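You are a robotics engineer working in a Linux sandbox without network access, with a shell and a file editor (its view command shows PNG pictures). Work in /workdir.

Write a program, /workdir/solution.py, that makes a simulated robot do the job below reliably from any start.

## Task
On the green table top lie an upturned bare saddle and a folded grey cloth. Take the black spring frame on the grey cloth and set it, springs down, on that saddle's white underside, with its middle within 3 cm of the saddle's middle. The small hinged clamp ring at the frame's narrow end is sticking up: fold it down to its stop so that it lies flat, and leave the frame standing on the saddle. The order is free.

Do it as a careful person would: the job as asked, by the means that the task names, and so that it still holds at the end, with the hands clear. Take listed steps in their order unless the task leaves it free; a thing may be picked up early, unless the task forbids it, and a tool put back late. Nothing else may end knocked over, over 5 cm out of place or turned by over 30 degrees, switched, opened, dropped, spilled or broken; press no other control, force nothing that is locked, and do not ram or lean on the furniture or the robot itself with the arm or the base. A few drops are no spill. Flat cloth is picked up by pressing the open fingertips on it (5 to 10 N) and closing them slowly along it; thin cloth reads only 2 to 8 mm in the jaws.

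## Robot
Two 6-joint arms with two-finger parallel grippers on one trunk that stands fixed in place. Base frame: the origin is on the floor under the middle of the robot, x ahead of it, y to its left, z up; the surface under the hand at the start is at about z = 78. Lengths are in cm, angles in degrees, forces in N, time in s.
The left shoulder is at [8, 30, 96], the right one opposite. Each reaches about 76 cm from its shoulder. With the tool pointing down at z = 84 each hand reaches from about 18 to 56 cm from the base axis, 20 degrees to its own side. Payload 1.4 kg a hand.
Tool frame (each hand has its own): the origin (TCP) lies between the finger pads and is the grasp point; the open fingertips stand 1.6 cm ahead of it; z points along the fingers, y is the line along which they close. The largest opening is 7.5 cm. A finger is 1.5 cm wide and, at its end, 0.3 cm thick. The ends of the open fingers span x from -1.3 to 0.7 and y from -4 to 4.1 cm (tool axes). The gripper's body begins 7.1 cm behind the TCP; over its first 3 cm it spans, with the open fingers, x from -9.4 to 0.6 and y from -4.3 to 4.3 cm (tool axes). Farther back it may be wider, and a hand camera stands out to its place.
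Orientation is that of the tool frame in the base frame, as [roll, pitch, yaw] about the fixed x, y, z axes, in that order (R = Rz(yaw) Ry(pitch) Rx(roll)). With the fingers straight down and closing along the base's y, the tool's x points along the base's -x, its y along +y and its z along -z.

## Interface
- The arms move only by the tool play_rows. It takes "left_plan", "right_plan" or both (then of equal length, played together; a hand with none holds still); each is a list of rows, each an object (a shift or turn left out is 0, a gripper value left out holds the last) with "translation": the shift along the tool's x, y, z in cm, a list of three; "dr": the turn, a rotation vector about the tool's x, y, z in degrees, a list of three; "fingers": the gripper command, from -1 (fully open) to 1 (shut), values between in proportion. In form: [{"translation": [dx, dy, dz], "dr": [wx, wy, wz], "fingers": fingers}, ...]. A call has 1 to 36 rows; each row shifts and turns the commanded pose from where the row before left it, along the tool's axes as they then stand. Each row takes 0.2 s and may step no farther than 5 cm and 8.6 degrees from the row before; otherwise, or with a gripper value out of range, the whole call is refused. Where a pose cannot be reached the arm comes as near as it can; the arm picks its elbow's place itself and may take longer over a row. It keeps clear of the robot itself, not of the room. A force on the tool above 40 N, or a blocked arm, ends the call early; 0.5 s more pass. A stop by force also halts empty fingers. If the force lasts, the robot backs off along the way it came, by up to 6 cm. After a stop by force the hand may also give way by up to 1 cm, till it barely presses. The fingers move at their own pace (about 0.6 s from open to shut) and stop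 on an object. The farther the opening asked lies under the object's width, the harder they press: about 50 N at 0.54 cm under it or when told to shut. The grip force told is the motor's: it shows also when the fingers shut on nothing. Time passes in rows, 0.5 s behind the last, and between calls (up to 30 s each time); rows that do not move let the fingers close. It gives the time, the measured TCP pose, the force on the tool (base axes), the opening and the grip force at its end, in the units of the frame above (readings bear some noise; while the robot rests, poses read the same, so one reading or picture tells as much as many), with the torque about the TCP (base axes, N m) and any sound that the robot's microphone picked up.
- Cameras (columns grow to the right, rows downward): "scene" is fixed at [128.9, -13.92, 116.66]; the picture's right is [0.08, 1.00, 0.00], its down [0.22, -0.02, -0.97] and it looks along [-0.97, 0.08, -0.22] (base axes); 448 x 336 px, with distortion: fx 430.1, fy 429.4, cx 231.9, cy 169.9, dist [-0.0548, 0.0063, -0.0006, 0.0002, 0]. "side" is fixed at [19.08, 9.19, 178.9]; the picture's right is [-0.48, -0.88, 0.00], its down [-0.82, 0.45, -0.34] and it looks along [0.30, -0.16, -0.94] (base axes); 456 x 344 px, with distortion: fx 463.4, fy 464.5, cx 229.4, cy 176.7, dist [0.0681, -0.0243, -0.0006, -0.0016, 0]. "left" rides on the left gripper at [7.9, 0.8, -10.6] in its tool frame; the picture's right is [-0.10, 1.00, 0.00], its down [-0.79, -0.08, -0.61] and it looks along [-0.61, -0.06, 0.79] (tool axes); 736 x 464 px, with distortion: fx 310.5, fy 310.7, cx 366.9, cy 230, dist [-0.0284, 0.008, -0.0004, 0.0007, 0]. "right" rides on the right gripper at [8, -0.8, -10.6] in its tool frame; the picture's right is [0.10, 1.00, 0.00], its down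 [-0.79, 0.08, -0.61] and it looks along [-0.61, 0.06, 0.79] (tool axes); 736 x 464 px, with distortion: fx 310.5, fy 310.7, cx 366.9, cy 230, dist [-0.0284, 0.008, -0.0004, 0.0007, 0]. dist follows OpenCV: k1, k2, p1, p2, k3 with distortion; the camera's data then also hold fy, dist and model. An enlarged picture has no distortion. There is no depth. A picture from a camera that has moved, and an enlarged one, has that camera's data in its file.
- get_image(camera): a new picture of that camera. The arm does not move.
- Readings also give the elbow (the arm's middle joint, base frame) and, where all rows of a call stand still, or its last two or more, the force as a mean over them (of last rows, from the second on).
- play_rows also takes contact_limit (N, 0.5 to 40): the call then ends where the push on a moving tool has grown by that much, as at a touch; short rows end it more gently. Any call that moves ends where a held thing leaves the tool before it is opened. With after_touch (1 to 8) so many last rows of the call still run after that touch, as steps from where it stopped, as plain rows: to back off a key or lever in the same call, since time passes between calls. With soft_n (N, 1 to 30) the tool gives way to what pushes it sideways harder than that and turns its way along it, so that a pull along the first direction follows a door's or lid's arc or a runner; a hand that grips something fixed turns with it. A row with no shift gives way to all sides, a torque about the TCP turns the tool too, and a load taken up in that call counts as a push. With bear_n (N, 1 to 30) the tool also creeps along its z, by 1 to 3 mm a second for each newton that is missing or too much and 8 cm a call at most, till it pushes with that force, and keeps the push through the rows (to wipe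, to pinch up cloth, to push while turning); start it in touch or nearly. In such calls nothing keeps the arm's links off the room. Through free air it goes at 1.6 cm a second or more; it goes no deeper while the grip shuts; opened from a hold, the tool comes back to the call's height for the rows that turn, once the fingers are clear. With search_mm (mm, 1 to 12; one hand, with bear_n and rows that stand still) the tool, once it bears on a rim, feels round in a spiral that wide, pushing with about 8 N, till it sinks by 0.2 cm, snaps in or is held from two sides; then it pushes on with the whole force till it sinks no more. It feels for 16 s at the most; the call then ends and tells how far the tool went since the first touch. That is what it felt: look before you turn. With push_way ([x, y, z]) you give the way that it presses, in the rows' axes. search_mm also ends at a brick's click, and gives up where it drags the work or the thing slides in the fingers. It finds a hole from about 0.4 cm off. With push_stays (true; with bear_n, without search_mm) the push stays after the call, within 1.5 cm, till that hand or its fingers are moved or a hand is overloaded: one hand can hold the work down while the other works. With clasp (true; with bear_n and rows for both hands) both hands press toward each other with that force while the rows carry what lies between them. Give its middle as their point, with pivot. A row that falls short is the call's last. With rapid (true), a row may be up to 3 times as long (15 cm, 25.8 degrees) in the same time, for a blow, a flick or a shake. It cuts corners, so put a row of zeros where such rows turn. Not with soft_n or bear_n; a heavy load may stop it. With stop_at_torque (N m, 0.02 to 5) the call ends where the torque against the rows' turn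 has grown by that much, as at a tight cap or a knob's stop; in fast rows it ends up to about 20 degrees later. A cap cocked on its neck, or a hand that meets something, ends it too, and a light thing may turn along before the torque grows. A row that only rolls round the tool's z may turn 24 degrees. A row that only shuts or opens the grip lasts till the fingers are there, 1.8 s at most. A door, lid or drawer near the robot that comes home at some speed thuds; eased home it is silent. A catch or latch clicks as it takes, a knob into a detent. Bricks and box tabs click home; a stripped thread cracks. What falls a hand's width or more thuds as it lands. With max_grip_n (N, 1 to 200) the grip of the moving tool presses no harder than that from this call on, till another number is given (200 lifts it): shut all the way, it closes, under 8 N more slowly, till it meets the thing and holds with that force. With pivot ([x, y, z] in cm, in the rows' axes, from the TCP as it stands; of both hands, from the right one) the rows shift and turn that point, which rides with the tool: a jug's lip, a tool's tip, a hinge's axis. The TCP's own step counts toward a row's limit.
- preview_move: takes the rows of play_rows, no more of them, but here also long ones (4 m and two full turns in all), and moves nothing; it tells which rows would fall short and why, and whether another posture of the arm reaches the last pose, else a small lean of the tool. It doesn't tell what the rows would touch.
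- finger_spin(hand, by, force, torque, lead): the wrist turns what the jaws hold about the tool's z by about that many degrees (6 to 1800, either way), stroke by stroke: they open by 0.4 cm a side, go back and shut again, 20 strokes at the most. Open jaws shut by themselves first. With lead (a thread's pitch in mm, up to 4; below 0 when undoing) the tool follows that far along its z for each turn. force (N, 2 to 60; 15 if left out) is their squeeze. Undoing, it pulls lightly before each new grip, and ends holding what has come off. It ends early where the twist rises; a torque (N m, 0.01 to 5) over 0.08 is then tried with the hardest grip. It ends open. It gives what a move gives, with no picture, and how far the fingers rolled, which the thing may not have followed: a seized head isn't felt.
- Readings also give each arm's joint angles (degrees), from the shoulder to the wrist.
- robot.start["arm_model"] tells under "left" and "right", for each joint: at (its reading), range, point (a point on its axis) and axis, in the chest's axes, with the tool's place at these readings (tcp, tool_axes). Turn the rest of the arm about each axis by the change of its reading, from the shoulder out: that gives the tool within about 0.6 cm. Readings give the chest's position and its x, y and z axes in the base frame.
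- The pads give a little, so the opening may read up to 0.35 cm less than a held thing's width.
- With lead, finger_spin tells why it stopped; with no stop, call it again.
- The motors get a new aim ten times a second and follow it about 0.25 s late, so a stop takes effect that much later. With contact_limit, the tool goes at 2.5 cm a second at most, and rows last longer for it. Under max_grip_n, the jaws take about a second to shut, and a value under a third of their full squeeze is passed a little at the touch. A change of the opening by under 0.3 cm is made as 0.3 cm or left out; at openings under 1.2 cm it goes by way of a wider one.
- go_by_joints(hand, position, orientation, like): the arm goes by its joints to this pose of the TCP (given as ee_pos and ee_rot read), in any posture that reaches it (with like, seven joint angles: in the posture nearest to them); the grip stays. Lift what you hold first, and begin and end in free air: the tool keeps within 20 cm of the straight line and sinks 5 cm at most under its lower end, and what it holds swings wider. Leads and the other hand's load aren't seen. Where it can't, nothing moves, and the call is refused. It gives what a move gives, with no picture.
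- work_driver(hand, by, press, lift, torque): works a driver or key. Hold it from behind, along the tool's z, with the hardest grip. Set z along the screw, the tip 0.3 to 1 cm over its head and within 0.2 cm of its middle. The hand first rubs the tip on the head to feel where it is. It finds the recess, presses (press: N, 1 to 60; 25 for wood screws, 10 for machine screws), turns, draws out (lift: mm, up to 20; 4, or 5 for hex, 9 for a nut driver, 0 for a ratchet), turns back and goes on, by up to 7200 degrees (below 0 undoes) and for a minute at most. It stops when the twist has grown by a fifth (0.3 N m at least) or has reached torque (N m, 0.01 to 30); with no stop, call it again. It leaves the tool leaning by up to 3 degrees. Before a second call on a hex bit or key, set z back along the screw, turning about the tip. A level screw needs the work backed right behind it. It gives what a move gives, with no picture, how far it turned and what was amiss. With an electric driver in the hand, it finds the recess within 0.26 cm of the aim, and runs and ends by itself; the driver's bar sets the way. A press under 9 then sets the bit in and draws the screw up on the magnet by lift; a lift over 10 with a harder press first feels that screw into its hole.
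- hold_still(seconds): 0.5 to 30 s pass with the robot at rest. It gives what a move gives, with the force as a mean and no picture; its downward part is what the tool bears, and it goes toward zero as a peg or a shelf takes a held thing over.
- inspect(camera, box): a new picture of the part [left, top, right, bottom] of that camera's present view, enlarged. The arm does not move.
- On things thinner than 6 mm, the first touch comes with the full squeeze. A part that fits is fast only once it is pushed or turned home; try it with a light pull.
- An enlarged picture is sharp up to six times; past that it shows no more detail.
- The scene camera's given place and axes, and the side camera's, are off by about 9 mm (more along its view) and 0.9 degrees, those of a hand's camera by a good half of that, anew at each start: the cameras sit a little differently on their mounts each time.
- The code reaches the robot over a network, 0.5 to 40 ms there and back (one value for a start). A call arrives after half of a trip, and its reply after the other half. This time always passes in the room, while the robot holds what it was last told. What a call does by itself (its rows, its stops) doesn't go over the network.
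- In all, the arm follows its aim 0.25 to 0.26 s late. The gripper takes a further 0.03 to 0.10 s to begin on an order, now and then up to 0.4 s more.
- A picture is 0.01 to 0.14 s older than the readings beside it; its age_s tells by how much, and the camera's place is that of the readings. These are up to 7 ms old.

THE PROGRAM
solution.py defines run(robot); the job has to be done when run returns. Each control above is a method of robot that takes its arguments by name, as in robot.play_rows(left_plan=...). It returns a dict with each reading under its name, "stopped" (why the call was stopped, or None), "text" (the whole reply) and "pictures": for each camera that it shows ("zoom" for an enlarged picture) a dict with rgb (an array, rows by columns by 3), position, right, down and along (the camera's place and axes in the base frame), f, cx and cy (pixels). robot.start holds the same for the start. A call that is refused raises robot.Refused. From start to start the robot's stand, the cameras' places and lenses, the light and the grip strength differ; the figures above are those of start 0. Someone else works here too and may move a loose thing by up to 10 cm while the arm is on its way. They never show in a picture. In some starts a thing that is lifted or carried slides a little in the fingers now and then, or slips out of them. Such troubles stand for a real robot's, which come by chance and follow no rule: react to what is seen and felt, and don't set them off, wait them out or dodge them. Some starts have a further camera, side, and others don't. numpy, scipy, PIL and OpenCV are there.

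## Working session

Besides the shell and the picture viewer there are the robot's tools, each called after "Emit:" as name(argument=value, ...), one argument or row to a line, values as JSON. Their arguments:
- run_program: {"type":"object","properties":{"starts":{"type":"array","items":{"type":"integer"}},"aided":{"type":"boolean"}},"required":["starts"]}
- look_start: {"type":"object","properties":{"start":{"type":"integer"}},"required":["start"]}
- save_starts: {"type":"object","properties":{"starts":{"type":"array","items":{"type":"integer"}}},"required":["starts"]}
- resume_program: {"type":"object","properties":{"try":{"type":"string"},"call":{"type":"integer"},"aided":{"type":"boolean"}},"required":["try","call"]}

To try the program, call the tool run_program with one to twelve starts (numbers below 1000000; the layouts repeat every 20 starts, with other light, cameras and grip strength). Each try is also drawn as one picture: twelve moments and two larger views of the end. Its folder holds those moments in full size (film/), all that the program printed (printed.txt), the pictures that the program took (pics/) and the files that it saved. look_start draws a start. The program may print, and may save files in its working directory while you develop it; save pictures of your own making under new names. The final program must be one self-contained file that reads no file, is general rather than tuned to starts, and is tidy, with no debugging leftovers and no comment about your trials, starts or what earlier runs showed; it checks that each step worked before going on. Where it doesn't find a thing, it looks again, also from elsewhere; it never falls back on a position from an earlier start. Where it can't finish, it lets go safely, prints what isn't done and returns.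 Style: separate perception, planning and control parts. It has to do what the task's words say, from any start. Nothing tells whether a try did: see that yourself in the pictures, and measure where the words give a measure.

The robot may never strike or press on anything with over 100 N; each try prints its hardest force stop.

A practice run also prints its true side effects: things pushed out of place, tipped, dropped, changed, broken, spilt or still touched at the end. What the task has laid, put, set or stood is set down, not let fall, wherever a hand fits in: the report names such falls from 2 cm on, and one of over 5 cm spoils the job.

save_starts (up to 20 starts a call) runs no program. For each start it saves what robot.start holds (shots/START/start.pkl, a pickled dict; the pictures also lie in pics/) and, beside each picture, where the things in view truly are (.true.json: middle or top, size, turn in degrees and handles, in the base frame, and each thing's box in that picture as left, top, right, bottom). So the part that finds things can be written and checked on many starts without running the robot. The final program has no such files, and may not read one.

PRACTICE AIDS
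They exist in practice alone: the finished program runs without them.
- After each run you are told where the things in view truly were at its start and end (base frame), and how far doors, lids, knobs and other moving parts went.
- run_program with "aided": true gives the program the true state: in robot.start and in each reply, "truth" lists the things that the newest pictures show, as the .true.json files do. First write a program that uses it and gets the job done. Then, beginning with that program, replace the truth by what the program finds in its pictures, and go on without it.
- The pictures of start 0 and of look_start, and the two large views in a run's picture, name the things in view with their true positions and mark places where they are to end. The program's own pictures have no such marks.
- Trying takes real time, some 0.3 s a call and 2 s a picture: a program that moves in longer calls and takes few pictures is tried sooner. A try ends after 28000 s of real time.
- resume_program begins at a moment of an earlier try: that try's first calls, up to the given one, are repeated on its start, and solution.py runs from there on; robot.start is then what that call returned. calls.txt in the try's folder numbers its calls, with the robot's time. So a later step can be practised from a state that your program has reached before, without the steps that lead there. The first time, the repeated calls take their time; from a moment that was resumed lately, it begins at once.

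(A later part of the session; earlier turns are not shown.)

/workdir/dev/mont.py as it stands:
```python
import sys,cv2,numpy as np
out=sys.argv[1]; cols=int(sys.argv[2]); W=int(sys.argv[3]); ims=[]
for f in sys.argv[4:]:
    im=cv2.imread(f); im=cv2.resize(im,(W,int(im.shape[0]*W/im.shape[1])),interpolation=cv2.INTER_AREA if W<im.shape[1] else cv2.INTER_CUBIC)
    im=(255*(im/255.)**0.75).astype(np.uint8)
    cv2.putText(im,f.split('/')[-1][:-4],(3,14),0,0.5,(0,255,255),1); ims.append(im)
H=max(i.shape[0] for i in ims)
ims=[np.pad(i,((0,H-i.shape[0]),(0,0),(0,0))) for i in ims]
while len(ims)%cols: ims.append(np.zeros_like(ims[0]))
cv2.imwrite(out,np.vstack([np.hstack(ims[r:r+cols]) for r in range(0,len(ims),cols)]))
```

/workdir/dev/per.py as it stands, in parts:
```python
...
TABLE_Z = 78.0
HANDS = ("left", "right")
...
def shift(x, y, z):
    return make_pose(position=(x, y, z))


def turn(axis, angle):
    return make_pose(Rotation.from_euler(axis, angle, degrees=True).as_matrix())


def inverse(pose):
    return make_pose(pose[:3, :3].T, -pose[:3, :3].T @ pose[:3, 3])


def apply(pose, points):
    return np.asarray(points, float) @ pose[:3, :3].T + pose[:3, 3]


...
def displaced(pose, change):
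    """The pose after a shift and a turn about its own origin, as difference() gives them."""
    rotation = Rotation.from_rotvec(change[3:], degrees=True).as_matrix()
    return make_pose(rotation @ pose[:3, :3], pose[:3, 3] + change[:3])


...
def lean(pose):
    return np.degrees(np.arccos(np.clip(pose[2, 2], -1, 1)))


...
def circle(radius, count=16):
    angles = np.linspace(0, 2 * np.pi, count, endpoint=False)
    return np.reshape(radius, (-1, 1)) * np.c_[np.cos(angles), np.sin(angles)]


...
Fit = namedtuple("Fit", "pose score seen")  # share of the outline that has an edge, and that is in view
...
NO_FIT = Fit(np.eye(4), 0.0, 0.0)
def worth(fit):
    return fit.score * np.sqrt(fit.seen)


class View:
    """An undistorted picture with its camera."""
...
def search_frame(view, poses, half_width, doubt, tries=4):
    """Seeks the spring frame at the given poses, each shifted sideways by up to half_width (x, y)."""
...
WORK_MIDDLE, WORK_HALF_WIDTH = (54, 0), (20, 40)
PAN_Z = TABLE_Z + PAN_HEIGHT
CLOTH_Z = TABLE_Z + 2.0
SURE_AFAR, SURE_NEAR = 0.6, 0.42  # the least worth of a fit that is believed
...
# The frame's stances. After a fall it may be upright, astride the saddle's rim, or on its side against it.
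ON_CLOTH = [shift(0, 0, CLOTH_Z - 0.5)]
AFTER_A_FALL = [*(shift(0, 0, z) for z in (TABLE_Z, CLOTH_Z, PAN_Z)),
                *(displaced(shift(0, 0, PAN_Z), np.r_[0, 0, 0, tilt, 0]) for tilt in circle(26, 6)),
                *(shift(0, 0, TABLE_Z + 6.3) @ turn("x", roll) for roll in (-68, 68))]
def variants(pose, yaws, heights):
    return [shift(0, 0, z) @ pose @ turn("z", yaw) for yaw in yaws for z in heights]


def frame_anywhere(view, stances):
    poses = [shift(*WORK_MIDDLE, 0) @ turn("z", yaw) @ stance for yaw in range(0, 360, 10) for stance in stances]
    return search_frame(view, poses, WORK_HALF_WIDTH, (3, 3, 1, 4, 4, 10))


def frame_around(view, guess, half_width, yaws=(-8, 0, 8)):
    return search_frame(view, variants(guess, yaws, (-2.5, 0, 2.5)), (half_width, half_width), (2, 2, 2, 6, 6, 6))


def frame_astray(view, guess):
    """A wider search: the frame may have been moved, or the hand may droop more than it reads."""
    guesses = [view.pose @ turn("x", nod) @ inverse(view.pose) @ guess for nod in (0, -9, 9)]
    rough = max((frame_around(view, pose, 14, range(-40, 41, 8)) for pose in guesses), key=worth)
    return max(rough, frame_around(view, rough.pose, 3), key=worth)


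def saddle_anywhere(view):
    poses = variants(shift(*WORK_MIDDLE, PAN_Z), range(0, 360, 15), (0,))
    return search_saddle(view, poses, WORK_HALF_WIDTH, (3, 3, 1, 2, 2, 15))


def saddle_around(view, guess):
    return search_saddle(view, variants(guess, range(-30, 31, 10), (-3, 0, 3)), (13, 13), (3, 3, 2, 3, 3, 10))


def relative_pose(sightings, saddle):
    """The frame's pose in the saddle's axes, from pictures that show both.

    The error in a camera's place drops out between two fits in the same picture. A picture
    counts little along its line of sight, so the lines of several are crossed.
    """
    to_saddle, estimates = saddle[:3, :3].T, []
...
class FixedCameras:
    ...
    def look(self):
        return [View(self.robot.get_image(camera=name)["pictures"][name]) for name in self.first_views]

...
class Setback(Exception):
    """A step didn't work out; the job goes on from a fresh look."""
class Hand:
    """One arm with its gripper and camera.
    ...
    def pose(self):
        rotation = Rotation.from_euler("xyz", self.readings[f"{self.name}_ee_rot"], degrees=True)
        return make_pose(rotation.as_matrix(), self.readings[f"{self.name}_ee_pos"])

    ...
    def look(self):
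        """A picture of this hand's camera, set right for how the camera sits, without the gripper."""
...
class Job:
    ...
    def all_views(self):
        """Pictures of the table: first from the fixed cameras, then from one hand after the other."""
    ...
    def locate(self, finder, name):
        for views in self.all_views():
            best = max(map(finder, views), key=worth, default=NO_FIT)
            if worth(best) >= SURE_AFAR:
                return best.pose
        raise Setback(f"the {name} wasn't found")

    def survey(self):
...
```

```bash
cd /workdir; P=runs/043_start303/pics; Q=runs/043_start314/pics; python3 dev/mont.py dev/m319.png 3 600 $P/055_scene.png $P/058_left.png $P/061_left.png $P/065_right.png $P/068_right.png $Q/056_scene.png $Q/062_left.png $Q/066_right.png $Q/069_right.png
```

```text
(no output)
```

View /workdir/dev/m319.png

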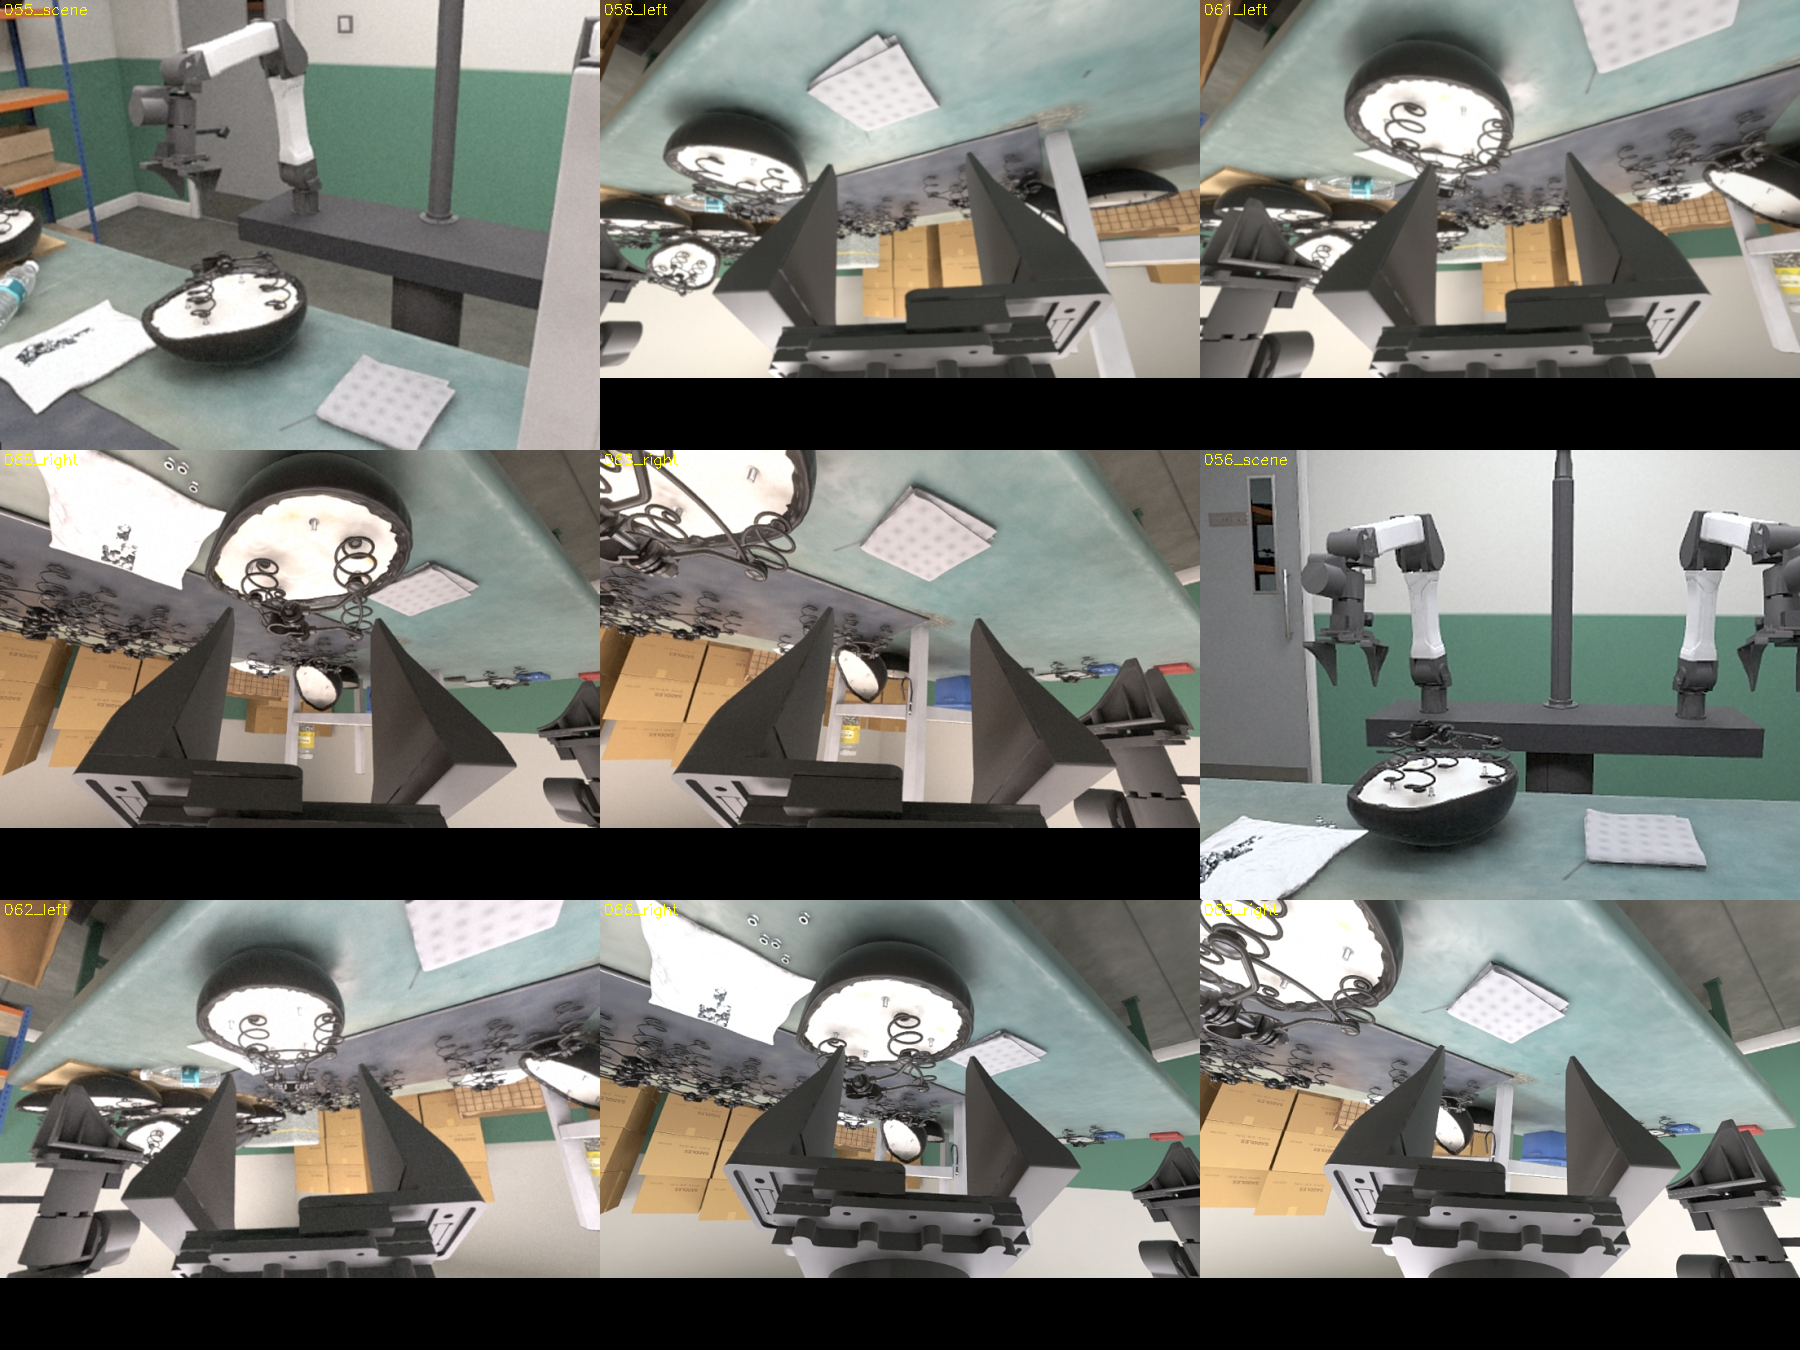

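```bash
cd /workdir; rm -f dev/exam.pkl; cat > dev/t53.py <<'EOF'
# survey views after a drop, with the true frame place
import sys,pickle,glob,re; sys.path.insert(0,'dev')
from per import *
class R: pass
def things(r):
    th=r['truth']; th=th['things'] if isinstance(th,dict) else th
    return {t['name']:t for t in th if t['centre'][0]<78 and abs(t['centre'][1])<45}
out=[]
for d in sorted(glob.glob('runs/03[6-9]_*')+glob.glob('runs/04[0-3]_*')):
    try: L=pickle.load(open(d+'/log.pkl','rb'))
    except Exception: continue
    if 'truth' not in L[0][2]: continue
    txt=open(d+'/log.txt').read().split('\n')
    idx=[]; lifted=False
    for k,l in enumerate(txt):
        if l=='TAKE_HOLD': lifted=True
        if lifted and 'frame_anywhere' in l:
            j=k-1; n=0
            while 'frame_anywhere' in txt[j]: j-=1; n+=1
            run=[]
            while 'get_image' in txt[j] or 'camera_mount' in txt[j]:
                if 'get_image' in txt[j]: run.insert(0,int(re.search(r'#(\d+)',txt[j])[1]))
                j-=1
            if run: idx.append(run[n])
    rb=R(); rb.start=L[0][2]; hands={n:Hand(rb,n) for n in HANDS}; seen=[]; th={}
    for i,(n,kw,r) in enumerate(L):
        if 'truth' in r: th.update(things(r))
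        if n=='play_rows':
            for h in hands.values():
                if h.name+'_plan' in kw: h.readings=r
        if i in idx:
            c=kw['camera']; f=th['spring frame']
            if c in HANDS: rb.get_image=lambda camera:r; v=hands[c].look()
            else: v=View(r['pictures'][c])
            key=np.r_[v.pose[:3,3],f['centre']]
            if any(np.abs(key-k).max()<1.5 for k in seen): continue
            seen.append(key); v.rgb=None; v.grey=v.grey.astype(np.uint8); v.tone=v.tone.astype(np.float16)
            out.append(dict(d=d[5:],i=i,cam=c,view=v,f=f,s=th['bicycle saddle']))
pickle.dump(out,open('dev/lost.pkl','wb')); print(len(out))
from collections import Counter
print(Counter((o['cam'] in HANDS, o['f']['tilt']//30) for o in out))
EOF
python3 dev/t53.py; cat > dev/t54.py <<'EOF'
import sys,pickle,time; sys.path.insert(0,'dev')
from per import *
O=pickle.load(open('dev/lost.pkl','rb')); part=int(sys.argv[1])
res={}
def err(fit,o): return np.linalg.norm(apply(fit.pose,(0,0,4.3))-o['f']['centre'])
for k,o in enumerate(O):
    if k%2!=part: continue
    v=o['view']; v.tone=v.tone.astype(np.float32)
    a=frame_anywhere(v,AFTER_A_FALL); b=max(a,frame_around(v,a.pose,3),key=worth)
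    res[k]=(tuple(a),tuple(b))
    print(o['d'],o['i'],o['cam'],o['f']['centre'],'tilt',o['f']['tilt'],'| %.2f e%.0f | %.2f e%.0f'%(worth(a),err(a,o),worth(b),err(b,o)),flush=True)
    v.tone=None
pickle.dump(res,open(f'dev/lost_{part}.pkl','wb'))
EOF
export OMP_NUM_THREADS=1 OPENBLAS_NUM_THREADS=1; (python3 dev/t54.py 0 > dev/o0.txt & python3 dev/t54.py 1 > dev/o1.txt; wait); sort -k1,1 -k2,2n dev/o0.txt dev/o1.txt | sed 's/_start/ /'
```

```text
124
Counter({(False, 0): 46, (False, 2): 26, (True, 2): 20, (True, 0): 13, (True, 5): 13, (False, 5): 6})
036 300 49 scene [50.4, -0.1, 83.2] tilt 11 | 0.27 e7 | 0.30 e4
036 300 50 side [50.4, -0.1, 83.2] tilt 11 | 0.81 e1 | 0.83 e1
036 301 49 scene [52.8, 4.7, 82.3] tilt 0 | 0.71 e1 | 0.71 e1
036 301 50 side [52.8, 4.7, 82.3] tilt 0 | 0.80 e1 | 0.80 e1
036 302 50 scene [52.8, 17.0, 83.4] tilt 10 | 0.86 e3 | 0.87 e3
036 302 51 side [52.8, 17.0, 83.4] tilt 10 | 0.89 e1 | 0.90 e1
036 302 78 scene [51.3, 4.9, 83.5] tilt 8 | 0.84 e3 | 0.84 e3
036 302 79 side [51.3, 4.9, 83.5] tilt 8 | 0.91 e1 | 0.91 e1
036 302 99 scene [49.3, 2.2, 82.3] tilt 0 | 0.73 e2 | 0.73 e2
036 302 100 side [49.3, 2.2, 82.3] tilt 0 | 0.90 e1 | 0.91 e1
036 303 49 scene [46.1, 4.1, 83.4] tilt 10 | 0.79 e1 | 0.80 e1
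036 303 50 side [46.1, 4.1, 83.4] tilt 10 | 0.91 e1 | 0.93 e1
036 304 49 scene [52.7, 9.8, 82.3] tilt 0 | 0.85 e1 | 0.85 e1
036 304 50 side [52.7, 9.8, 82.3] tilt 0 | 0.86 e2 | 0.87 e3
036 305 50 scene [58.4, -4.2, 86.1] tilt 65 | 0.65 e3 | 0.65 e3
036 305 51 side [58.4, -4.2, 86.1] tilt 65 | 0.74 e1 | 0.74 e1
036 305 53 left [58.4, -4.2, 86.1] tilt 65 | 0.29 e18 | 0.35 e19
036 305 55 left [58.4, -4.2, 86.1] tilt 65 | 0.74 e2 | 0.75 e2
036 305 58 right [58.4, -4.2, 86.1] tilt 65 | 0.51 e2 | 0.51 e2
036 305 60 right [58.4, -4.2, 86.1] tilt 65 | 0.62 e1 | 0.62 e1
036 306 42 scene [51.0, 13.2, 84.3] tilt 0 | 0.85 e3 | 0.85 e3
036 306 43 side [51.0, 13.2, 84.3] tilt 0 | 0.88 e2 | 0.89 e2
036 306 67 scene [54.7, -2.3, 86.1] tilt 64 | 0.69 e2 | 0.69 e2
036 306 68 side [54.7, -2.3, 86.1] tilt 64 | 0.81 e2 | 0.81 e2
036 306 70 left [54.7, -2.3, 86.1] tilt 64 | 0.57 e1 | 0.57 e1
036 306 72 left [54.7, -2.3, 86.1] tilt 64 | 0.67 e0 | 0.67 e0
036 306 75 right [54.7, -2.3, 86.1] tilt 64 | 0.26 e43 | 0.27 e43
036 306 77 right [54.7, -2.3, 86.1] tilt 64 | 0.54 e3 | 0.58 e3
036 307 50 scene [64.2, 2.2, 85.5] tilt 77 | 0.77 e2 | 0.77 e2
036 307 51 side [64.2, 2.2, 85.5] tilt 77 | 0.79 e1 | 0.81 e1
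036 307 53 left [64.2, 2.2, 85.5] tilt 77 | 0.33 e4 | 0.72 e3
036 307 55 left [64.2, 2.2, 85.5] tilt 77 | 0.21 e21 | 0.25 e20
036 307 58 right [64.2, 2.2, 85.5] tilt 77 | 0.28 e10 | 0.28 e10
036 307 60 right [64.2, 2.2, 85.5] tilt 77 | 0.60 e3 | 0.60 e3
036 308 50 scene [59.2, -4.0, 86.1] tilt 66 | 0.77 e2 | 0.77 e2
036 308 51 side [59.2, -4.0, 86.1] tilt 66 | 0.73 e1 | 0.76 e2
036 308 53 left [59.2, -4.0, 86.1] tilt 66 | 0.12 e17 | 0.14 e17
036 308 55 left [59.2, -4.0, 86.1] tilt 66 | 0.67 e1 | 0.68 e1
036 308 58 right [59.2, -4.0, 86.1] tilt 66 | 0.28 e17 | 0.28 e17
036 308 60 right [59.2, -4.0, 86.1] tilt 66 | 0.63 e2 | 0.64 e2
036 309 48 scene [51.5, -0.7, 83.2] tilt 10 | 0.66 e1 | 0.66 e1
036 309 49 side [51.5, -0.7, 83.2] tilt 10 | 0.83 e2 | 0.85 e1
037 305 51 scene [58.0, -12.6, 90.4] tilt 2 | 0.64 e3 | 0.65 e4
037 305 52 side [58.0, -12.6, 90.4] tilt 2 | 0.79 e1 | 0.79 e1
037 306 49 scene [56.2, -4.0, 86.1] tilt 65 | 0.72 e2 | 0.72 e2
037 306 50 side [56.2, -4.0, 86.1] tilt 65 | 0.77 e2 | 0.79 e2
037 308 59 scene [55.6, -10.9, 90.0] tilt 7 | 0.78 e2 | 0.78 e2
037 308 60 side [55.6, -10.9, 90.0] tilt 7 | 0.75 e1 | 0.76 e1
037 310 48 scene [57.5, 0.8, 86.1] tilt 65 | 0.53 e2 | 0.53 e2
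037 310 49 side [57.5, 0.8, 86.1] tilt 65 | 0.77 e2 | 0.77 e2
037 311 50 scene [57.1, -9.6, 89.5] tilt 29 | 0.71 e1 | 0.71 e1
037 311 51 side [57.1, -9.6, 89.5] tilt 29 | 0.73 e2 | 0.74 e2
037 311 53 left [57.1, -9.6, 89.5] tilt 29 | 0.33 e24 | 0.33 e24
037 311 55 left [57.1, -9.6, 89.5] tilt 29 | 0.26 e25 | 0.27 e28
037 311 58 right [57.1, -9.6, 89.5] tilt 29 | 0.35 e2 | 0.42 e1
037 311 60 right [57.1, -9.6, 89.5] tilt 29 | 0.29 e3 | 0.29 e3
037 312 50 scene [56.3, 2.7, 82.3] tilt 0 | 0.85 e2 | 0.85 e2
037 312 51 side [56.3, 2.7, 82.3] tilt 0 | 0.87 e1 | 0.87 e1
038 311 50 scene [58.8, -4.0, 86.1] tilt 65 | 0.75 e1 | 0.75 e1
038 311 51 side [58.8, -4.0, 86.1] tilt 65 | 0.69 e2 | 0.70 e2
038 313 48 scene [59.5, 0.7, 86.1] tilt 66 | 0.56 e1 | 0.56 e1
038 313 49 side [59.5, 0.7, 86.1] tilt 66 | 0.79 e1 | 0.80 e1
038 314 49 scene [59.8, -4.1, 86.1] tilt 66 | 0.51 e2 | 0.51 e2
038 314 50 side [59.8, -4.1, 86.1] tilt 66 | 0.76 e2 | 0.76 e2
038 315 48 scene [61.2, 16.5, 82.5] tilt 178 | 0.44 e2 | 0.44 e2
038 315 49 side [61.2, 16.5, 82.5] tilt 178 | 0.50 e1 | 0.50 e1
038 315 51 left [61.2, 16.5, 82.5] tilt 178 | 0.29 e2 | 0.35 e5
038 315 53 left [61.2, 16.5, 82.5] tilt 178 | 0.36 e3 | 0.36 e3
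038 315 56 right [61.2, 16.5, 82.5] tilt 178 | 0.28 e15 | 0.28 e15
038 315 58 right [61.2, 16.5, 82.5] tilt 178 | 0.22 e14 | 0.29 e19
038 316 52 scene [61.7, -5.6, 85.9] tilt 68 | 0.64 e1 | 0.66 e2
038 316 53 side [61.7, -5.6, 85.9] tilt 68 | 0.74 e1 | 0.75 e1
038 317 54 scene [66.6, 15.9, 82.7] tilt 172 | 0.49 e2 | 0.49 e2
038 317 55 side [66.6, 15.9, 82.7] tilt 172 | 0.44 e3 | 0.44 e3
038 317 57 left [66.6, 15.9, 82.7] tilt 172 | 0.20 e8 | 0.21 e8
038 317 59 left [66.6, 15.9, 82.7] tilt 172 | 0.20 e8 | 0.25 e11
038 317 62 right [66.6, 15.9, 82.7] tilt 172 | 0.22 e17 | 0.23 e18
038 317 64 right [66.6, 15.9, 82.7] tilt 172 | 0.20 e9 | 0.25 e9
038 318 49 scene [59.0, -4.6, 86.1] tilt 66 | 0.61 e3 | 0.61 e3
038 318 50 side [59.0, -4.6, 86.1] tilt 66 | 0.73 e1 | 0.74 e1
038 319 61 scene [59.1, -4.7, 86.1] tilt 66 | 0.50 e2 | 0.51 e2
038 319 62 side [59.1, -4.7, 86.1] tilt 66 | 0.74 e1 | 0.74 e1
038 319 108 scene [53.1, -23.1, 90.6] tilt 5 | 0.67 e2 | 0.67 e2
038 319 109 side [53.1, -23.1, 90.6] tilt 5 | 0.76 e1 | 0.78 e1
039 313 50 scene [65.8, 2.8, 85.0] tilt 84 | 0.41 e1 | 0.72 e1
039 313 51 side [65.8, 2.8, 85.0] tilt 84 | 0.46 e1 | 0.47 e2
039 313 53 left [65.8, 2.8, 85.0] tilt 84 | 0.28 e2 | 0.33 e6
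039 313 55 left [65.8, 2.8, 85.0] tilt 84 | 0.21 e9 | 0.22 e9
039 313 58 right [65.8, 2.8, 85.0] tilt 84 | 0.27 e6 | 0.28 e6
039 313 60 right [65.8, 2.8, 85.0] tilt 84 | 0.24 e11 | 0.24 e11
039 319 59 scene [67.0, 13.2, 82.6] tilt 173 | 0.37 e3 | 0.39 e3
039 319 60 side [67.0, 13.2, 82.6] tilt 173 | 0.50 e6 | 0.52 e4
039 319 62 left [67.0, 13.2, 82.6] tilt 173 | 0.22 e6 | 0.24 e7
039 319 64 left [67.0, 13.2, 82.6] tilt 173 | 0.22 e13 | 0.25 e14
039 319 67 right [67.0, 13.2, 82.6] tilt 173 | 0.31 e4 | 0.31 e5
039 319 69 right [67.0, 13.2, 82.6] tilt 173 | 0.51 e2 | 0.52 e2
039 319 95 right [67.0, 13.2, 82.6] tilt 173 | 0.26 e9 | 0.26 e9
040 306 42 scene [51.1, 13.3, 84.3] tilt 0 | 0.84 e3 | 0.84 e3
040 306 43 side [51.1, 13.3, 84.3] tilt 0 | 0.88 e2 | 0.88 e2
040 317 72 scene [58.4, -19.0, 90.1] tilt 0 | 0.72 e2 | 0.74 e2
040 317 73 side [58.4, -19.0, 90.1] tilt 0 | 0.80 e1 | 0.80 e1
040 319 76 scene [52.6, -16.2, 90.1] tilt 0 | 0.35 e3 | 0.35 e3
040 319 77 side [52.6, -16.2, 90.1] tilt 0 | 0.79 e1 | 0.79 e1
041 305 44 scene [56.4, 13.3, 84.3] tilt 0 | 0.79 e2 | 0.79 e2
041 305 45 side [56.4, 13.3, 84.3] tilt 0 | 0.87 e1 | 0.87 e1
041 305 97 scene [58.4, -19.3, 90.1] tilt 0 | 0.73 e2 | 0.74 e2
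041 305 98 side [58.4, -19.3, 90.1] tilt 0 | 0.76 e1 | 0.77 e1
041 310 43 scene [56.7, 17.9, 84.3] tilt 0 | 0.87 e1 | 0.87 e1
041 310 44 side [56.7, 17.9, 84.3] tilt 0 | 0.85 e1 | 0.88 e1
043 300 45 scene [48.0, -15.9, 90.1] tilt 0 | 0.49 e4 | 0.50 e4
043 300 47 left [48.0, -15.9, 90.1] tilt 0 | 0.67 e1 | 0.68 e1
043 301 45 scene [55.6, -11.3, 90.1] tilt 0 | 0.71 e0 | 0.71 e0
043 303 46 scene [50.5, -15.8, 90.8] tilt 9 | 0.45 e3 | 0.46 e3
043 303 48 left [50.5, -15.8, 90.8] tilt 9 | 0.28 e6 | 0.31 e6
043 303 50 left [50.5, -15.8, 90.8] tilt 9 | 0.32 e4 | 0.57 e1
043 303 53 right [50.5, -15.8, 90.8] tilt 9 | 0.31 e31 | 0.31 e31
043 303 55 right [50.5, -15.8, 90.8] tilt 9 | 0.24 e27 | 0.29 e28
043 307 49 scene [55.3, -13.1, 90.1] tilt 0 | 0.74 e1 | 0.74 e1
043 314 47 scene [57.6, -16.2, 90.7] tilt 5 | 0.57 e2 | 0.57 e2
043 314 49 left [57.6, -16.2, 90.7] tilt 5 | 0.29 e20 | 0.29 e20
043 314 51 left [57.6, -16.2, 90.7] tilt 5 | 0.31 e18 | 0.32 e19
043 314 54 right [57.6, -16.2, 90.7] tilt 5 | 0.26 e12 | 0.29 e16
043 314 56 right [57.6, -16.2, 90.7] tilt 5 | 0.45 e1 | 0.46 e1
043 318 46 scene [56.4, -18.6, 90.1] tilt 0 | 0.62 e2 | 0.62 e2
```

```bash
cd /workdir; cat > dev/t55.py <<'EOF'
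import sys,pickle,time; sys.path.insert(0,'dev')
from per import *
O=pickle.load(open('dev/lost.pkl','rb')); part=int(sys.argv[1])
base={**pickle.load(open('dev/lost_0.pkl','rb')),**pickle.load(open('dev/lost_1.pkl','rb'))}
def err(fit,o): return np.linalg.norm(apply(fit.pose,(0,0,4.3))-o['f']['centre'])
def polish(v,a): return max(a,frame_around(v,a.pose,3),key=worth)
def poses(st): return [shift(*WORK_MIDDLE, 0) @ turn("z", yaw) @ s for yaw in range(0, 360, 10) for s in st]
D=(3,3,1,4,4,10)
hard=[k for k,o in enumerate(O) if o['f']['tilt']<120 and worth(Fit(*base[k][1]))<0.6]
for n,k in enumerate(hard):
    if n%2!=part: continue
    o=O[k]; v=o['view']; v.tone=v.tone.astype(np.float32); out=[Fit(*base[k][1])]
    # A: each stance on its own, polished
    groups=[AFTER_A_FALL[:2],AFTER_A_FALL[2:3],AFTER_A_FALL[3:9],AFTER_A_FALL[9:]]
    g=[polish(v,search_frame(v,poses(s),WORK_HALF_WIDTH,D)) for s in groups]; out.append(max(g,key=worth))
    # B: extra heights
    st=AFTER_A_FALL+[shift(0,0,z) for z in (83,88.5)]
    out.append(polish(v,search_frame(v,poses(st),WORK_HALF_WIDTH,D,tries=8)))
    # C: around the saddle in this view
    s=saddle_anywhere(v); c=NO_FIT
    if worth(s)>0.42:
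        ps=[s.pose@turn('z',y)@displaced(shift(0,0,z),np.r_[0,0,0,t,0]) for y in range(0,360,10) for z,t in [(0,(0,0)),*((1,t) for t in circle(10,6))]]
        c=polish(v,search_frame(v,ps,(8,8),(2,2,2,6,6,6)))
    out.append(c)
    # D: astray polish
    out.append(frame_astray(v,Fit(*base[k][0]).pose))
    print(o['d'],o['i'],o['cam'],'tilt',o['f']['tilt'],'y',o['f']['centre'][1],*['| %.2f e%-2.0f'%(worth(f),err(f,o)) for f in out],'sad %.2f'%worth(s),flush=True)
    v.tone=None
EOF
export OMP_NUM_THREADS=1 OPENBLAS_NUM_THREADS=1; (python3 dev/t55.py 0 > dev/o0.txt & python3 dev/t55.py 1 > dev/o1.txt; wait); sort -k1,1 -k2,2n dev/o0.txt dev/o1.txt | sed 's/_start/ /'
```

```text
036 300 49 scene tilt 11 y -0.1 | 0.30 e4  | 0.73 e4  | 0.73 e4  | 0.21 e13 | 0.75 e3  sad 0.95
036 305 53 left tilt 65 y -4.2 | 0.35 e19 | 0.69 e4  | 0.33 e19 | 0.24 e16 | 0.36 e27 sad 0.60
036 305 58 right tilt 65 y -4.2 | 0.51 e2  | 0.51 e2  | 0.51 e2  | 0.22 e11 | 0.50 e2  sad 0.88
036 306 70 left tilt 64 y -2.3 | 0.57 e1  | 0.57 e1  | 0.57 e1  | 0.19 e27 | 0.56 e1  sad 0.77
036 306 75 right tilt 64 y -2.3 | 0.27 e43 | 0.48 e2  | 0.27 e41 | 0.17 e8  | 0.29 e41 sad 0.73
036 306 77 right tilt 64 y -2.3 | 0.58 e3  | 0.57 e3  | 0.58 e3  | 0.18 e11 | 0.58 e3  sad 0.49
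036 307 55 left tilt 77 y 2.2 | 0.25 e20 | 0.67 e2  | 0.24 e24 | 0.20 e19 | 0.29 e29 sad 0.65
036 307 58 right tilt 77 y 2.2 | 0.28 e10 | 0.28 e10 | 0.28 e10 | 0.24 e7  | 0.26 e12 sad 0.66
036 308 53 left tilt 66 y -4.0 | 0.14 e17 | 0.63 e1  | 0.28 e17 | 0.24 e41 | 0.27 e14 sad 0.48
036 308 58 right tilt 66 y -4.0 | 0.28 e17 | 0.46 e2  | 0.28 e17 | 0.21 e9  | 0.29 e20 sad 0.87
037 310 48 scene tilt 65 y 0.8 | 0.53 e2  | 0.53 e2  | 0.53 e2  | 0.19 e10 | 0.53 e2  sad 0.91
037 311 53 left tilt 29 y -9.6 | 0.33 e24 | 0.31 e30 | 0.33 e24 | 0.30 e7  | 0.31 e30 sad 0.75
037 311 55 left tilt 29 y -9.6 | 0.27 e28 | 0.37 e2  | 0.31 e17 | 0.29 e13 | 0.32 e39 sad 0.58
037 311 58 right tilt 29 y -9.6 | 0.42 e1  | 0.42 e1  | 0.38 e1  | 0.28 e4  | 0.42 e1  sad 0.83
037 311 60 right tilt 29 y -9.6 | 0.29 e3  | 0.29 e3  | 0.29 e3  | 0.23 e1  | 0.28 e3  sad 0.51
038 313 48 scene tilt 66 y 0.7 | 0.56 e1  | 0.56 e1  | 0.56 e1  | 0.16 e10 | 0.56 e1  sad 0.88
038 314 49 scene tilt 66 y -4.1 | 0.51 e2  | 0.50 e2  | 0.51 e2  | 0.19 e10 | 0.51 e2  sad 0.90
038 319 61 scene tilt 66 y -4.7 | 0.51 e2  | 0.50 e2  | 0.51 e2  | 0.24 e10 | 0.51 e2  sad 0.63
039 313 51 side tilt 84 y 2.8 | 0.47 e2  | 0.47 e2  | 0.47 e2  | 0.20 e5  | 0.48 e1  sad 0.65
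039 313 53 left tilt 84 y 2.8 | 0.33 e6  | 0.78 e2  | 0.30 e42 | 0.24 e8  | 0.78 e2  sad 0.68
039 313 55 left tilt 84 y 2.8 | 0.22 e9  | 0.45 e1  | 0.29 e32 | 0.23 e23 | 0.29 e25 sad 0.64
039 313 58 right tilt 84 y 2.8 | 0.28 e6  | 0.28 e6  | 0.28 e6  | 0.26 e8  | 0.29 e12 sad 0.48
039 313 60 right tilt 84 y 2.8 | 0.24 e11 | 0.61 e2  | 0.28 e26 | 0.18 e15 | 0.27 e27 sad 0.54
040 319 76 scene tilt 0 y -16.2 | 0.35 e3  | 0.70 e2  | 0.69 e3  | 0.43 e2  | 0.35 e2  sad 0.70
043 300 45 scene tilt 0 y -15.9 | 0.50 e4  | 0.50 e4  | 0.50 e4  | 0.50 e3  | 0.50 e4  sad 0.84
043 303 46 scene tilt 9 y -15.8 | 0.46 e3  | 0.71 e2  | 0.47 e2  | 0.71 e2  | 0.48 e2  sad 0.89
043 303 48 left tilt 9 y -15.8 | 0.31 e6  | 0.32 e18 | 0.32 e18 | 0.65 e2  | 0.34 e7  sad 0.85
043 303 50 left tilt 9 y -15.8 | 0.57 e1  | 0.57 e1  | 0.57 e1  | 0.58 e1  | 0.59 e1  sad 0.73
043 303 53 right tilt 9 y -15.8 | 0.31 e31 | 0.66 e0  | 0.31 e31 | 0.67 e0  | 0.28 e37 sad 0.77
043 303 55 right tilt 9 y -15.8 | 0.29 e28 | 0.27 e46 | 0.31 e28 | 0.17 e7  | 0.34 e41 sad 0.42
043 314 47 scene tilt 5 y -16.2 | 0.57 e2  | 0.56 e2  | 0.57 e2  | 0.57 e2  | 0.57 e2  sad 0.83
043 314 49 left tilt 5 y -16.2 | 0.29 e20 | 0.35 e7  | 0.65 e3  | 0.63 e3  | 0.32 e33 sad 0.59
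043 314 51 left tilt 5 y -16.2 | 0.32 e19 | 0.35 e19 | 0.63 e3  | 0.63 e3  | 0.33 e36 sad 0.50
043 314 54 right tilt 5 y -16.2 | 0.29 e16 | 0.63 e0  | 0.29 e11 | 0.61 e0  | 0.29 e27 sad 0.75
043 314 56 right tilt 5 y -16.2 | 0.46 e1  | 0.46 e1  | 0.27 e17 | 0.47 e1  | 0.46 e1  sad 0.48
```

```bash
cd /workdir; python3 - <<'EOF'
def sub(f,a,b):
    s=open(f).read(); assert s.count(a)==1,(f,a,s.count(a)); open(f,'w').write(s.replace(a,b))
D='src/d_scene.py'
sub(D,'''ON_CLOTH = [shift(0, 0, CLOTH_Z - 0.5)]
AFTER_A_FALL = [*(shift(0, 0, z) for z in (TABLE_Z, CLOTH_Z, PAN_Z)),
''','''ON_CLOTH = [shift(0, 0, CLOTH_Z + z) for z in (-2.5, 0, 2.5)]
AFTER_A_FALL = [*ON_CLOTH, shift(0, 0, PAN_Z), shift(0, 0, PAN_Z + 2.5),
''')
s=open(D).read()
a=s.index('def frame_anywhere'); b=s.index('def saddle_anywhere')
s=s[:a]+'''def frame_around(view, guess, half_width, yaws=(-8, 0, 8)):
    return search_frame(view, variants(guess, yaws, (-2.5, 0, 2.5)), (half_width, half_width), (2, 2, 2, 6, 6, 6))


def polished(view, fit):
    return max(fit, frame_around(view, fit.pose, 3), key=worth)


def frame_astray(view, guess):
    """A wider search: the frame may have been moved, or the hand may droop more than it reads."""
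    guesses = [view.pose @ turn("x", nod) @ inverse(view.pose) @ guess for nod in (0, -9, 9)]
    return polished(view, max((frame_around(view, pose, 14, range(-40, 41, 8)) for pose in guesses), key=worth))


def frame_anywhere(view, stances):
    """Seeks the frame over the work area, stance by stance; other frames that lie beyond it don't count."""
    best = NO_FIT
    for stance in stances:
        poses = [shift(*WORK_MIDDLE, 0) @ turn("z", yaw) @ stance for yaw in range(0, 360, 10)]
        fit = polished(view, search_frame(view, poses, WORK_HALF_WIDTH, (3, 3, 1, 4, 4, 10)))
        if np.all(np.abs(fit.pose[:2, 3] - WORK_MIDDLE) < WORK_HALF_WIDTH):
            best = max(best, fit, key=worth)
    return best


'''+s[b:]
open(D,'w').write(s)
sub('src/g_job.py','''        for views in self.all_views():
            best = max(map(finder, views), key=worth, default=NO_FIT)
            if worth(best) >= SURE_AFAR:
                return best.pose
        raise Setback(f"the {name} wasn't found")
''','''        """Looks on till one view is sure. A fair lead will do otherwise, as a closer look always follows."""
        best = NO_FIT
        for views in self.all_views():
            best = max([best, *map(finder, views)], key=worth)
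            if worth(best) >= SURE_AFAR:
                break
        if worth(best) < SURE_NEAR:
            raise Setback(f"the {name} wasn't found")
        return best.pose
''')
EOF
sh dev/build.sh; awk 'length>120' dev/per.py; cat > dev/t56.py <<'EOF'
import sys,pickle,time; sys.path.insert(0,'dev')
from per import *
O=pickle.load(open('dev/lost.pkl','rb')); part=int(sys.argv[1])
base={**pickle.load(open('dev/lost_0.pkl','rb')),**pickle.load(open('dev/lost_1.pkl','rb'))}
def err(fit,o): return np.linalg.norm(apply(fit.pose,(0,0,4.3))-o['f']['centre'])
hard=[k for k,o in enumerate(O) if worth(Fit(*base[k][1]))<0.6]
for n,k in enumerate(hard):
    if n%2!=part: continue
    o=O[k]; v=o['view']; v.tone=v.tone.astype(np.float32); t=time.process_time()
    out=[Fit(*base[k][0]),frame_anywhere(v,AFTER_A_FALL)]
    print(o['d'],o['i'],o['cam'],'tilt',o['f']['tilt'],*['| %.2f e%-2.0f lean %-3.0f'%(worth(f),err(f,o),lean(f.pose)) for f in out],'%.0fs'%(time.process_time()-t),flush=True)
    v.tone=None
EOF
export OMP_NUM_THREADS=1 OPENBLAS_NUM_THREADS=1; (python3 dev/t56.py 0 > dev/o0.txt & python3 dev/t56.py 1 > dev/o1.txt; wait); sort -k1,1 -k2,2n dev/o0.txt dev/o1.txt | sed 's/_start/ /'
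```

```text
036 300 49 scene tilt 11 | 0.27 e7  lean 6   | 0.73 e4  lean 11  13s
036 305 53 left tilt 65 | 0.29 e18 lean 22  | 0.69 e4  lean 65  18s
036 305 58 right tilt 65 | 0.51 e2  lean 66  | 0.51 e2  lean 66  16s
036 306 70 left tilt 64 | 0.57 e1  lean 66  | 0.57 e1  lean 66  14s
036 306 75 right tilt 64 | 0.26 e43 lean 24  | 0.48 e2  lean 67  17s
036 306 77 right tilt 64 | 0.54 e3  lean 68  | 0.57 e3  lean 69  17s
036 307 55 left tilt 77 | 0.21 e21 lean 24  | 0.67 e2  lean 77  15s
036 307 58 right tilt 77 | 0.28 e10 lean 27  | 0.30 e12 lean 23  15s
036 308 53 left tilt 66 | 0.12 e17 lean 24  | 0.63 e1  lean 63  15s
036 308 58 right tilt 66 | 0.28 e17 lean 25  | 0.46 e2  lean 66  16s
037 310 48 scene tilt 65 | 0.53 e2  lean 64  | 0.53 e2  lean 64  13s
037 311 53 left tilt 29 | 0.33 e24 lean 3   | 0.32 e30 lean 7   16s
037 311 55 left tilt 29 | 0.26 e25 lean 27  | 0.71 e2  lean 28  17s
037 311 58 right tilt 29 | 0.35 e2  lean 25  | 0.54 e1  lean 29  21s
037 311 60 right tilt 29 | 0.29 e3  lean 26  | 0.29 e3  lean 26  16s
038 313 48 scene tilt 66 | 0.56 e1  lean 66  | 0.56 e1  lean 66  14s
038 314 49 scene tilt 66 | 0.51 e2  lean 66  | 0.50 e2  lean 66  16s
038 315 48 scene tilt 178 | 0.44 e2  lean 0   | 0.45 e3  lean 1   20s
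038 315 49 side tilt 178 | 0.50 e1  lean 3   | 0.58 e2  lean 38  17s
038 315 51 left tilt 178 | 0.29 e2  lean 3   | 0.40 e4  lean 3   21s
038 315 53 left tilt 178 | 0.36 e3  lean 0   | 0.38 e4  lean 3   17s
038 315 56 right tilt 178 | 0.28 e15 lean 6   | 0.32 e7  lean 9   15s
038 315 58 right tilt 178 | 0.22 e14 lean 4   | 0.39 e11 lean 1   16s
038 317 54 scene tilt 172 | 0.49 e2  lean 6   | 0.48 e2  lean 5   12s
038 317 55 side tilt 172 | 0.44 e3  lean 6   | 0.45 e3  lean 6   19s
038 317 57 left tilt 172 | 0.20 e8  lean 27  | 0.48 e6  lean 4   20s
038 317 59 left tilt 172 | 0.20 e8  lean 26  | 0.38 e4  lean 6   19s
038 317 62 right tilt 172 | 0.22 e17 lean 21  | 0.49 e4  lean 7   17s
038 317 64 right tilt 172 | 0.20 e9  lean 5   | 0.30 e3  lean 7   22s
038 319 61 scene tilt 66 | 0.50 e2  lean 67  | 0.50 e2  lean 67  14s
039 313 51 side tilt 84 | 0.46 e1  lean 72  | 0.51 e1  lean 76  15s
039 313 53 left tilt 84 | 0.28 e2  lean 69  | 0.79 e2  lean 84  16s
039 313 55 left tilt 84 | 0.21 e9  lean 27  | 0.45 e1  lean 77  21s
039 313 58 right tilt 84 | 0.27 e6  lean 24  | 0.30 e9  lean 23  19s
039 313 60 right tilt 84 | 0.24 e11 lean 24  | 0.61 e2  lean 84  19s
039 319 59 scene tilt 173 | 0.37 e3  lean 4   | 0.39 e3  lean 4   13s
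039 319 60 side tilt 173 | 0.50 e6  lean 5   | 0.54 e4  lean 5   15s
039 319 62 left tilt 173 | 0.22 e6  lean 28  | 0.41 e7  lean 3   20s
039 319 64 left tilt 173 | 0.22 e13 lean 29  | 0.37 e4  lean 7   21s
039 319 67 right tilt 173 | 0.31 e4  lean 4   | 0.34 e6  lean 5   17s
039 319 69 right tilt 173 | 0.51 e2  lean 5   | 0.53 e2  lean 5   18s
039 319 95 right tilt 173 | 0.26 e9  lean 4   | 0.32 e4  lean 9   19s
040 319 76 scene tilt 0 | 0.35 e3  lean 27  | 0.70 e2  lean 1   16s
043 300 45 scene tilt 0 | 0.49 e4  lean 4   | 0.50 e9  lean 4   12s
043 303 46 scene tilt 9 | 0.45 e3  lean 20  | 0.72 e2  lean 10  14s
043 303 48 left tilt 9 | 0.28 e6  lean 22  | 0.35 e6  lean 19  17s
043 303 50 left tilt 9 | 0.32 e4  lean 4   | 0.57 e1  lean 9   16s
043 303 53 right tilt 9 | 0.31 e31 lean 27  | 0.66 e0  lean 8   16s
043 303 55 right tilt 9 | 0.24 e27 lean 21  | 0.28 e24 lean 5   17s
043 314 47 scene tilt 5 | 0.57 e2  lean 6   | 0.56 e2  lean 6   12s
043 314 49 left tilt 5 | 0.29 e20 lean 21  | 0.64 e3  lean 4   16s
043 314 51 left tilt 5 | 0.31 e18 lean 20  | 0.64 e3  lean 2   15s
043 314 54 right tilt 5 | 0.26 e12 lean 28  | 0.63 e0  lean 5   17s
043 314 56 right tilt 5 | 0.45 e1  lean 4   | 0.46 e1  lean 4   16s
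```

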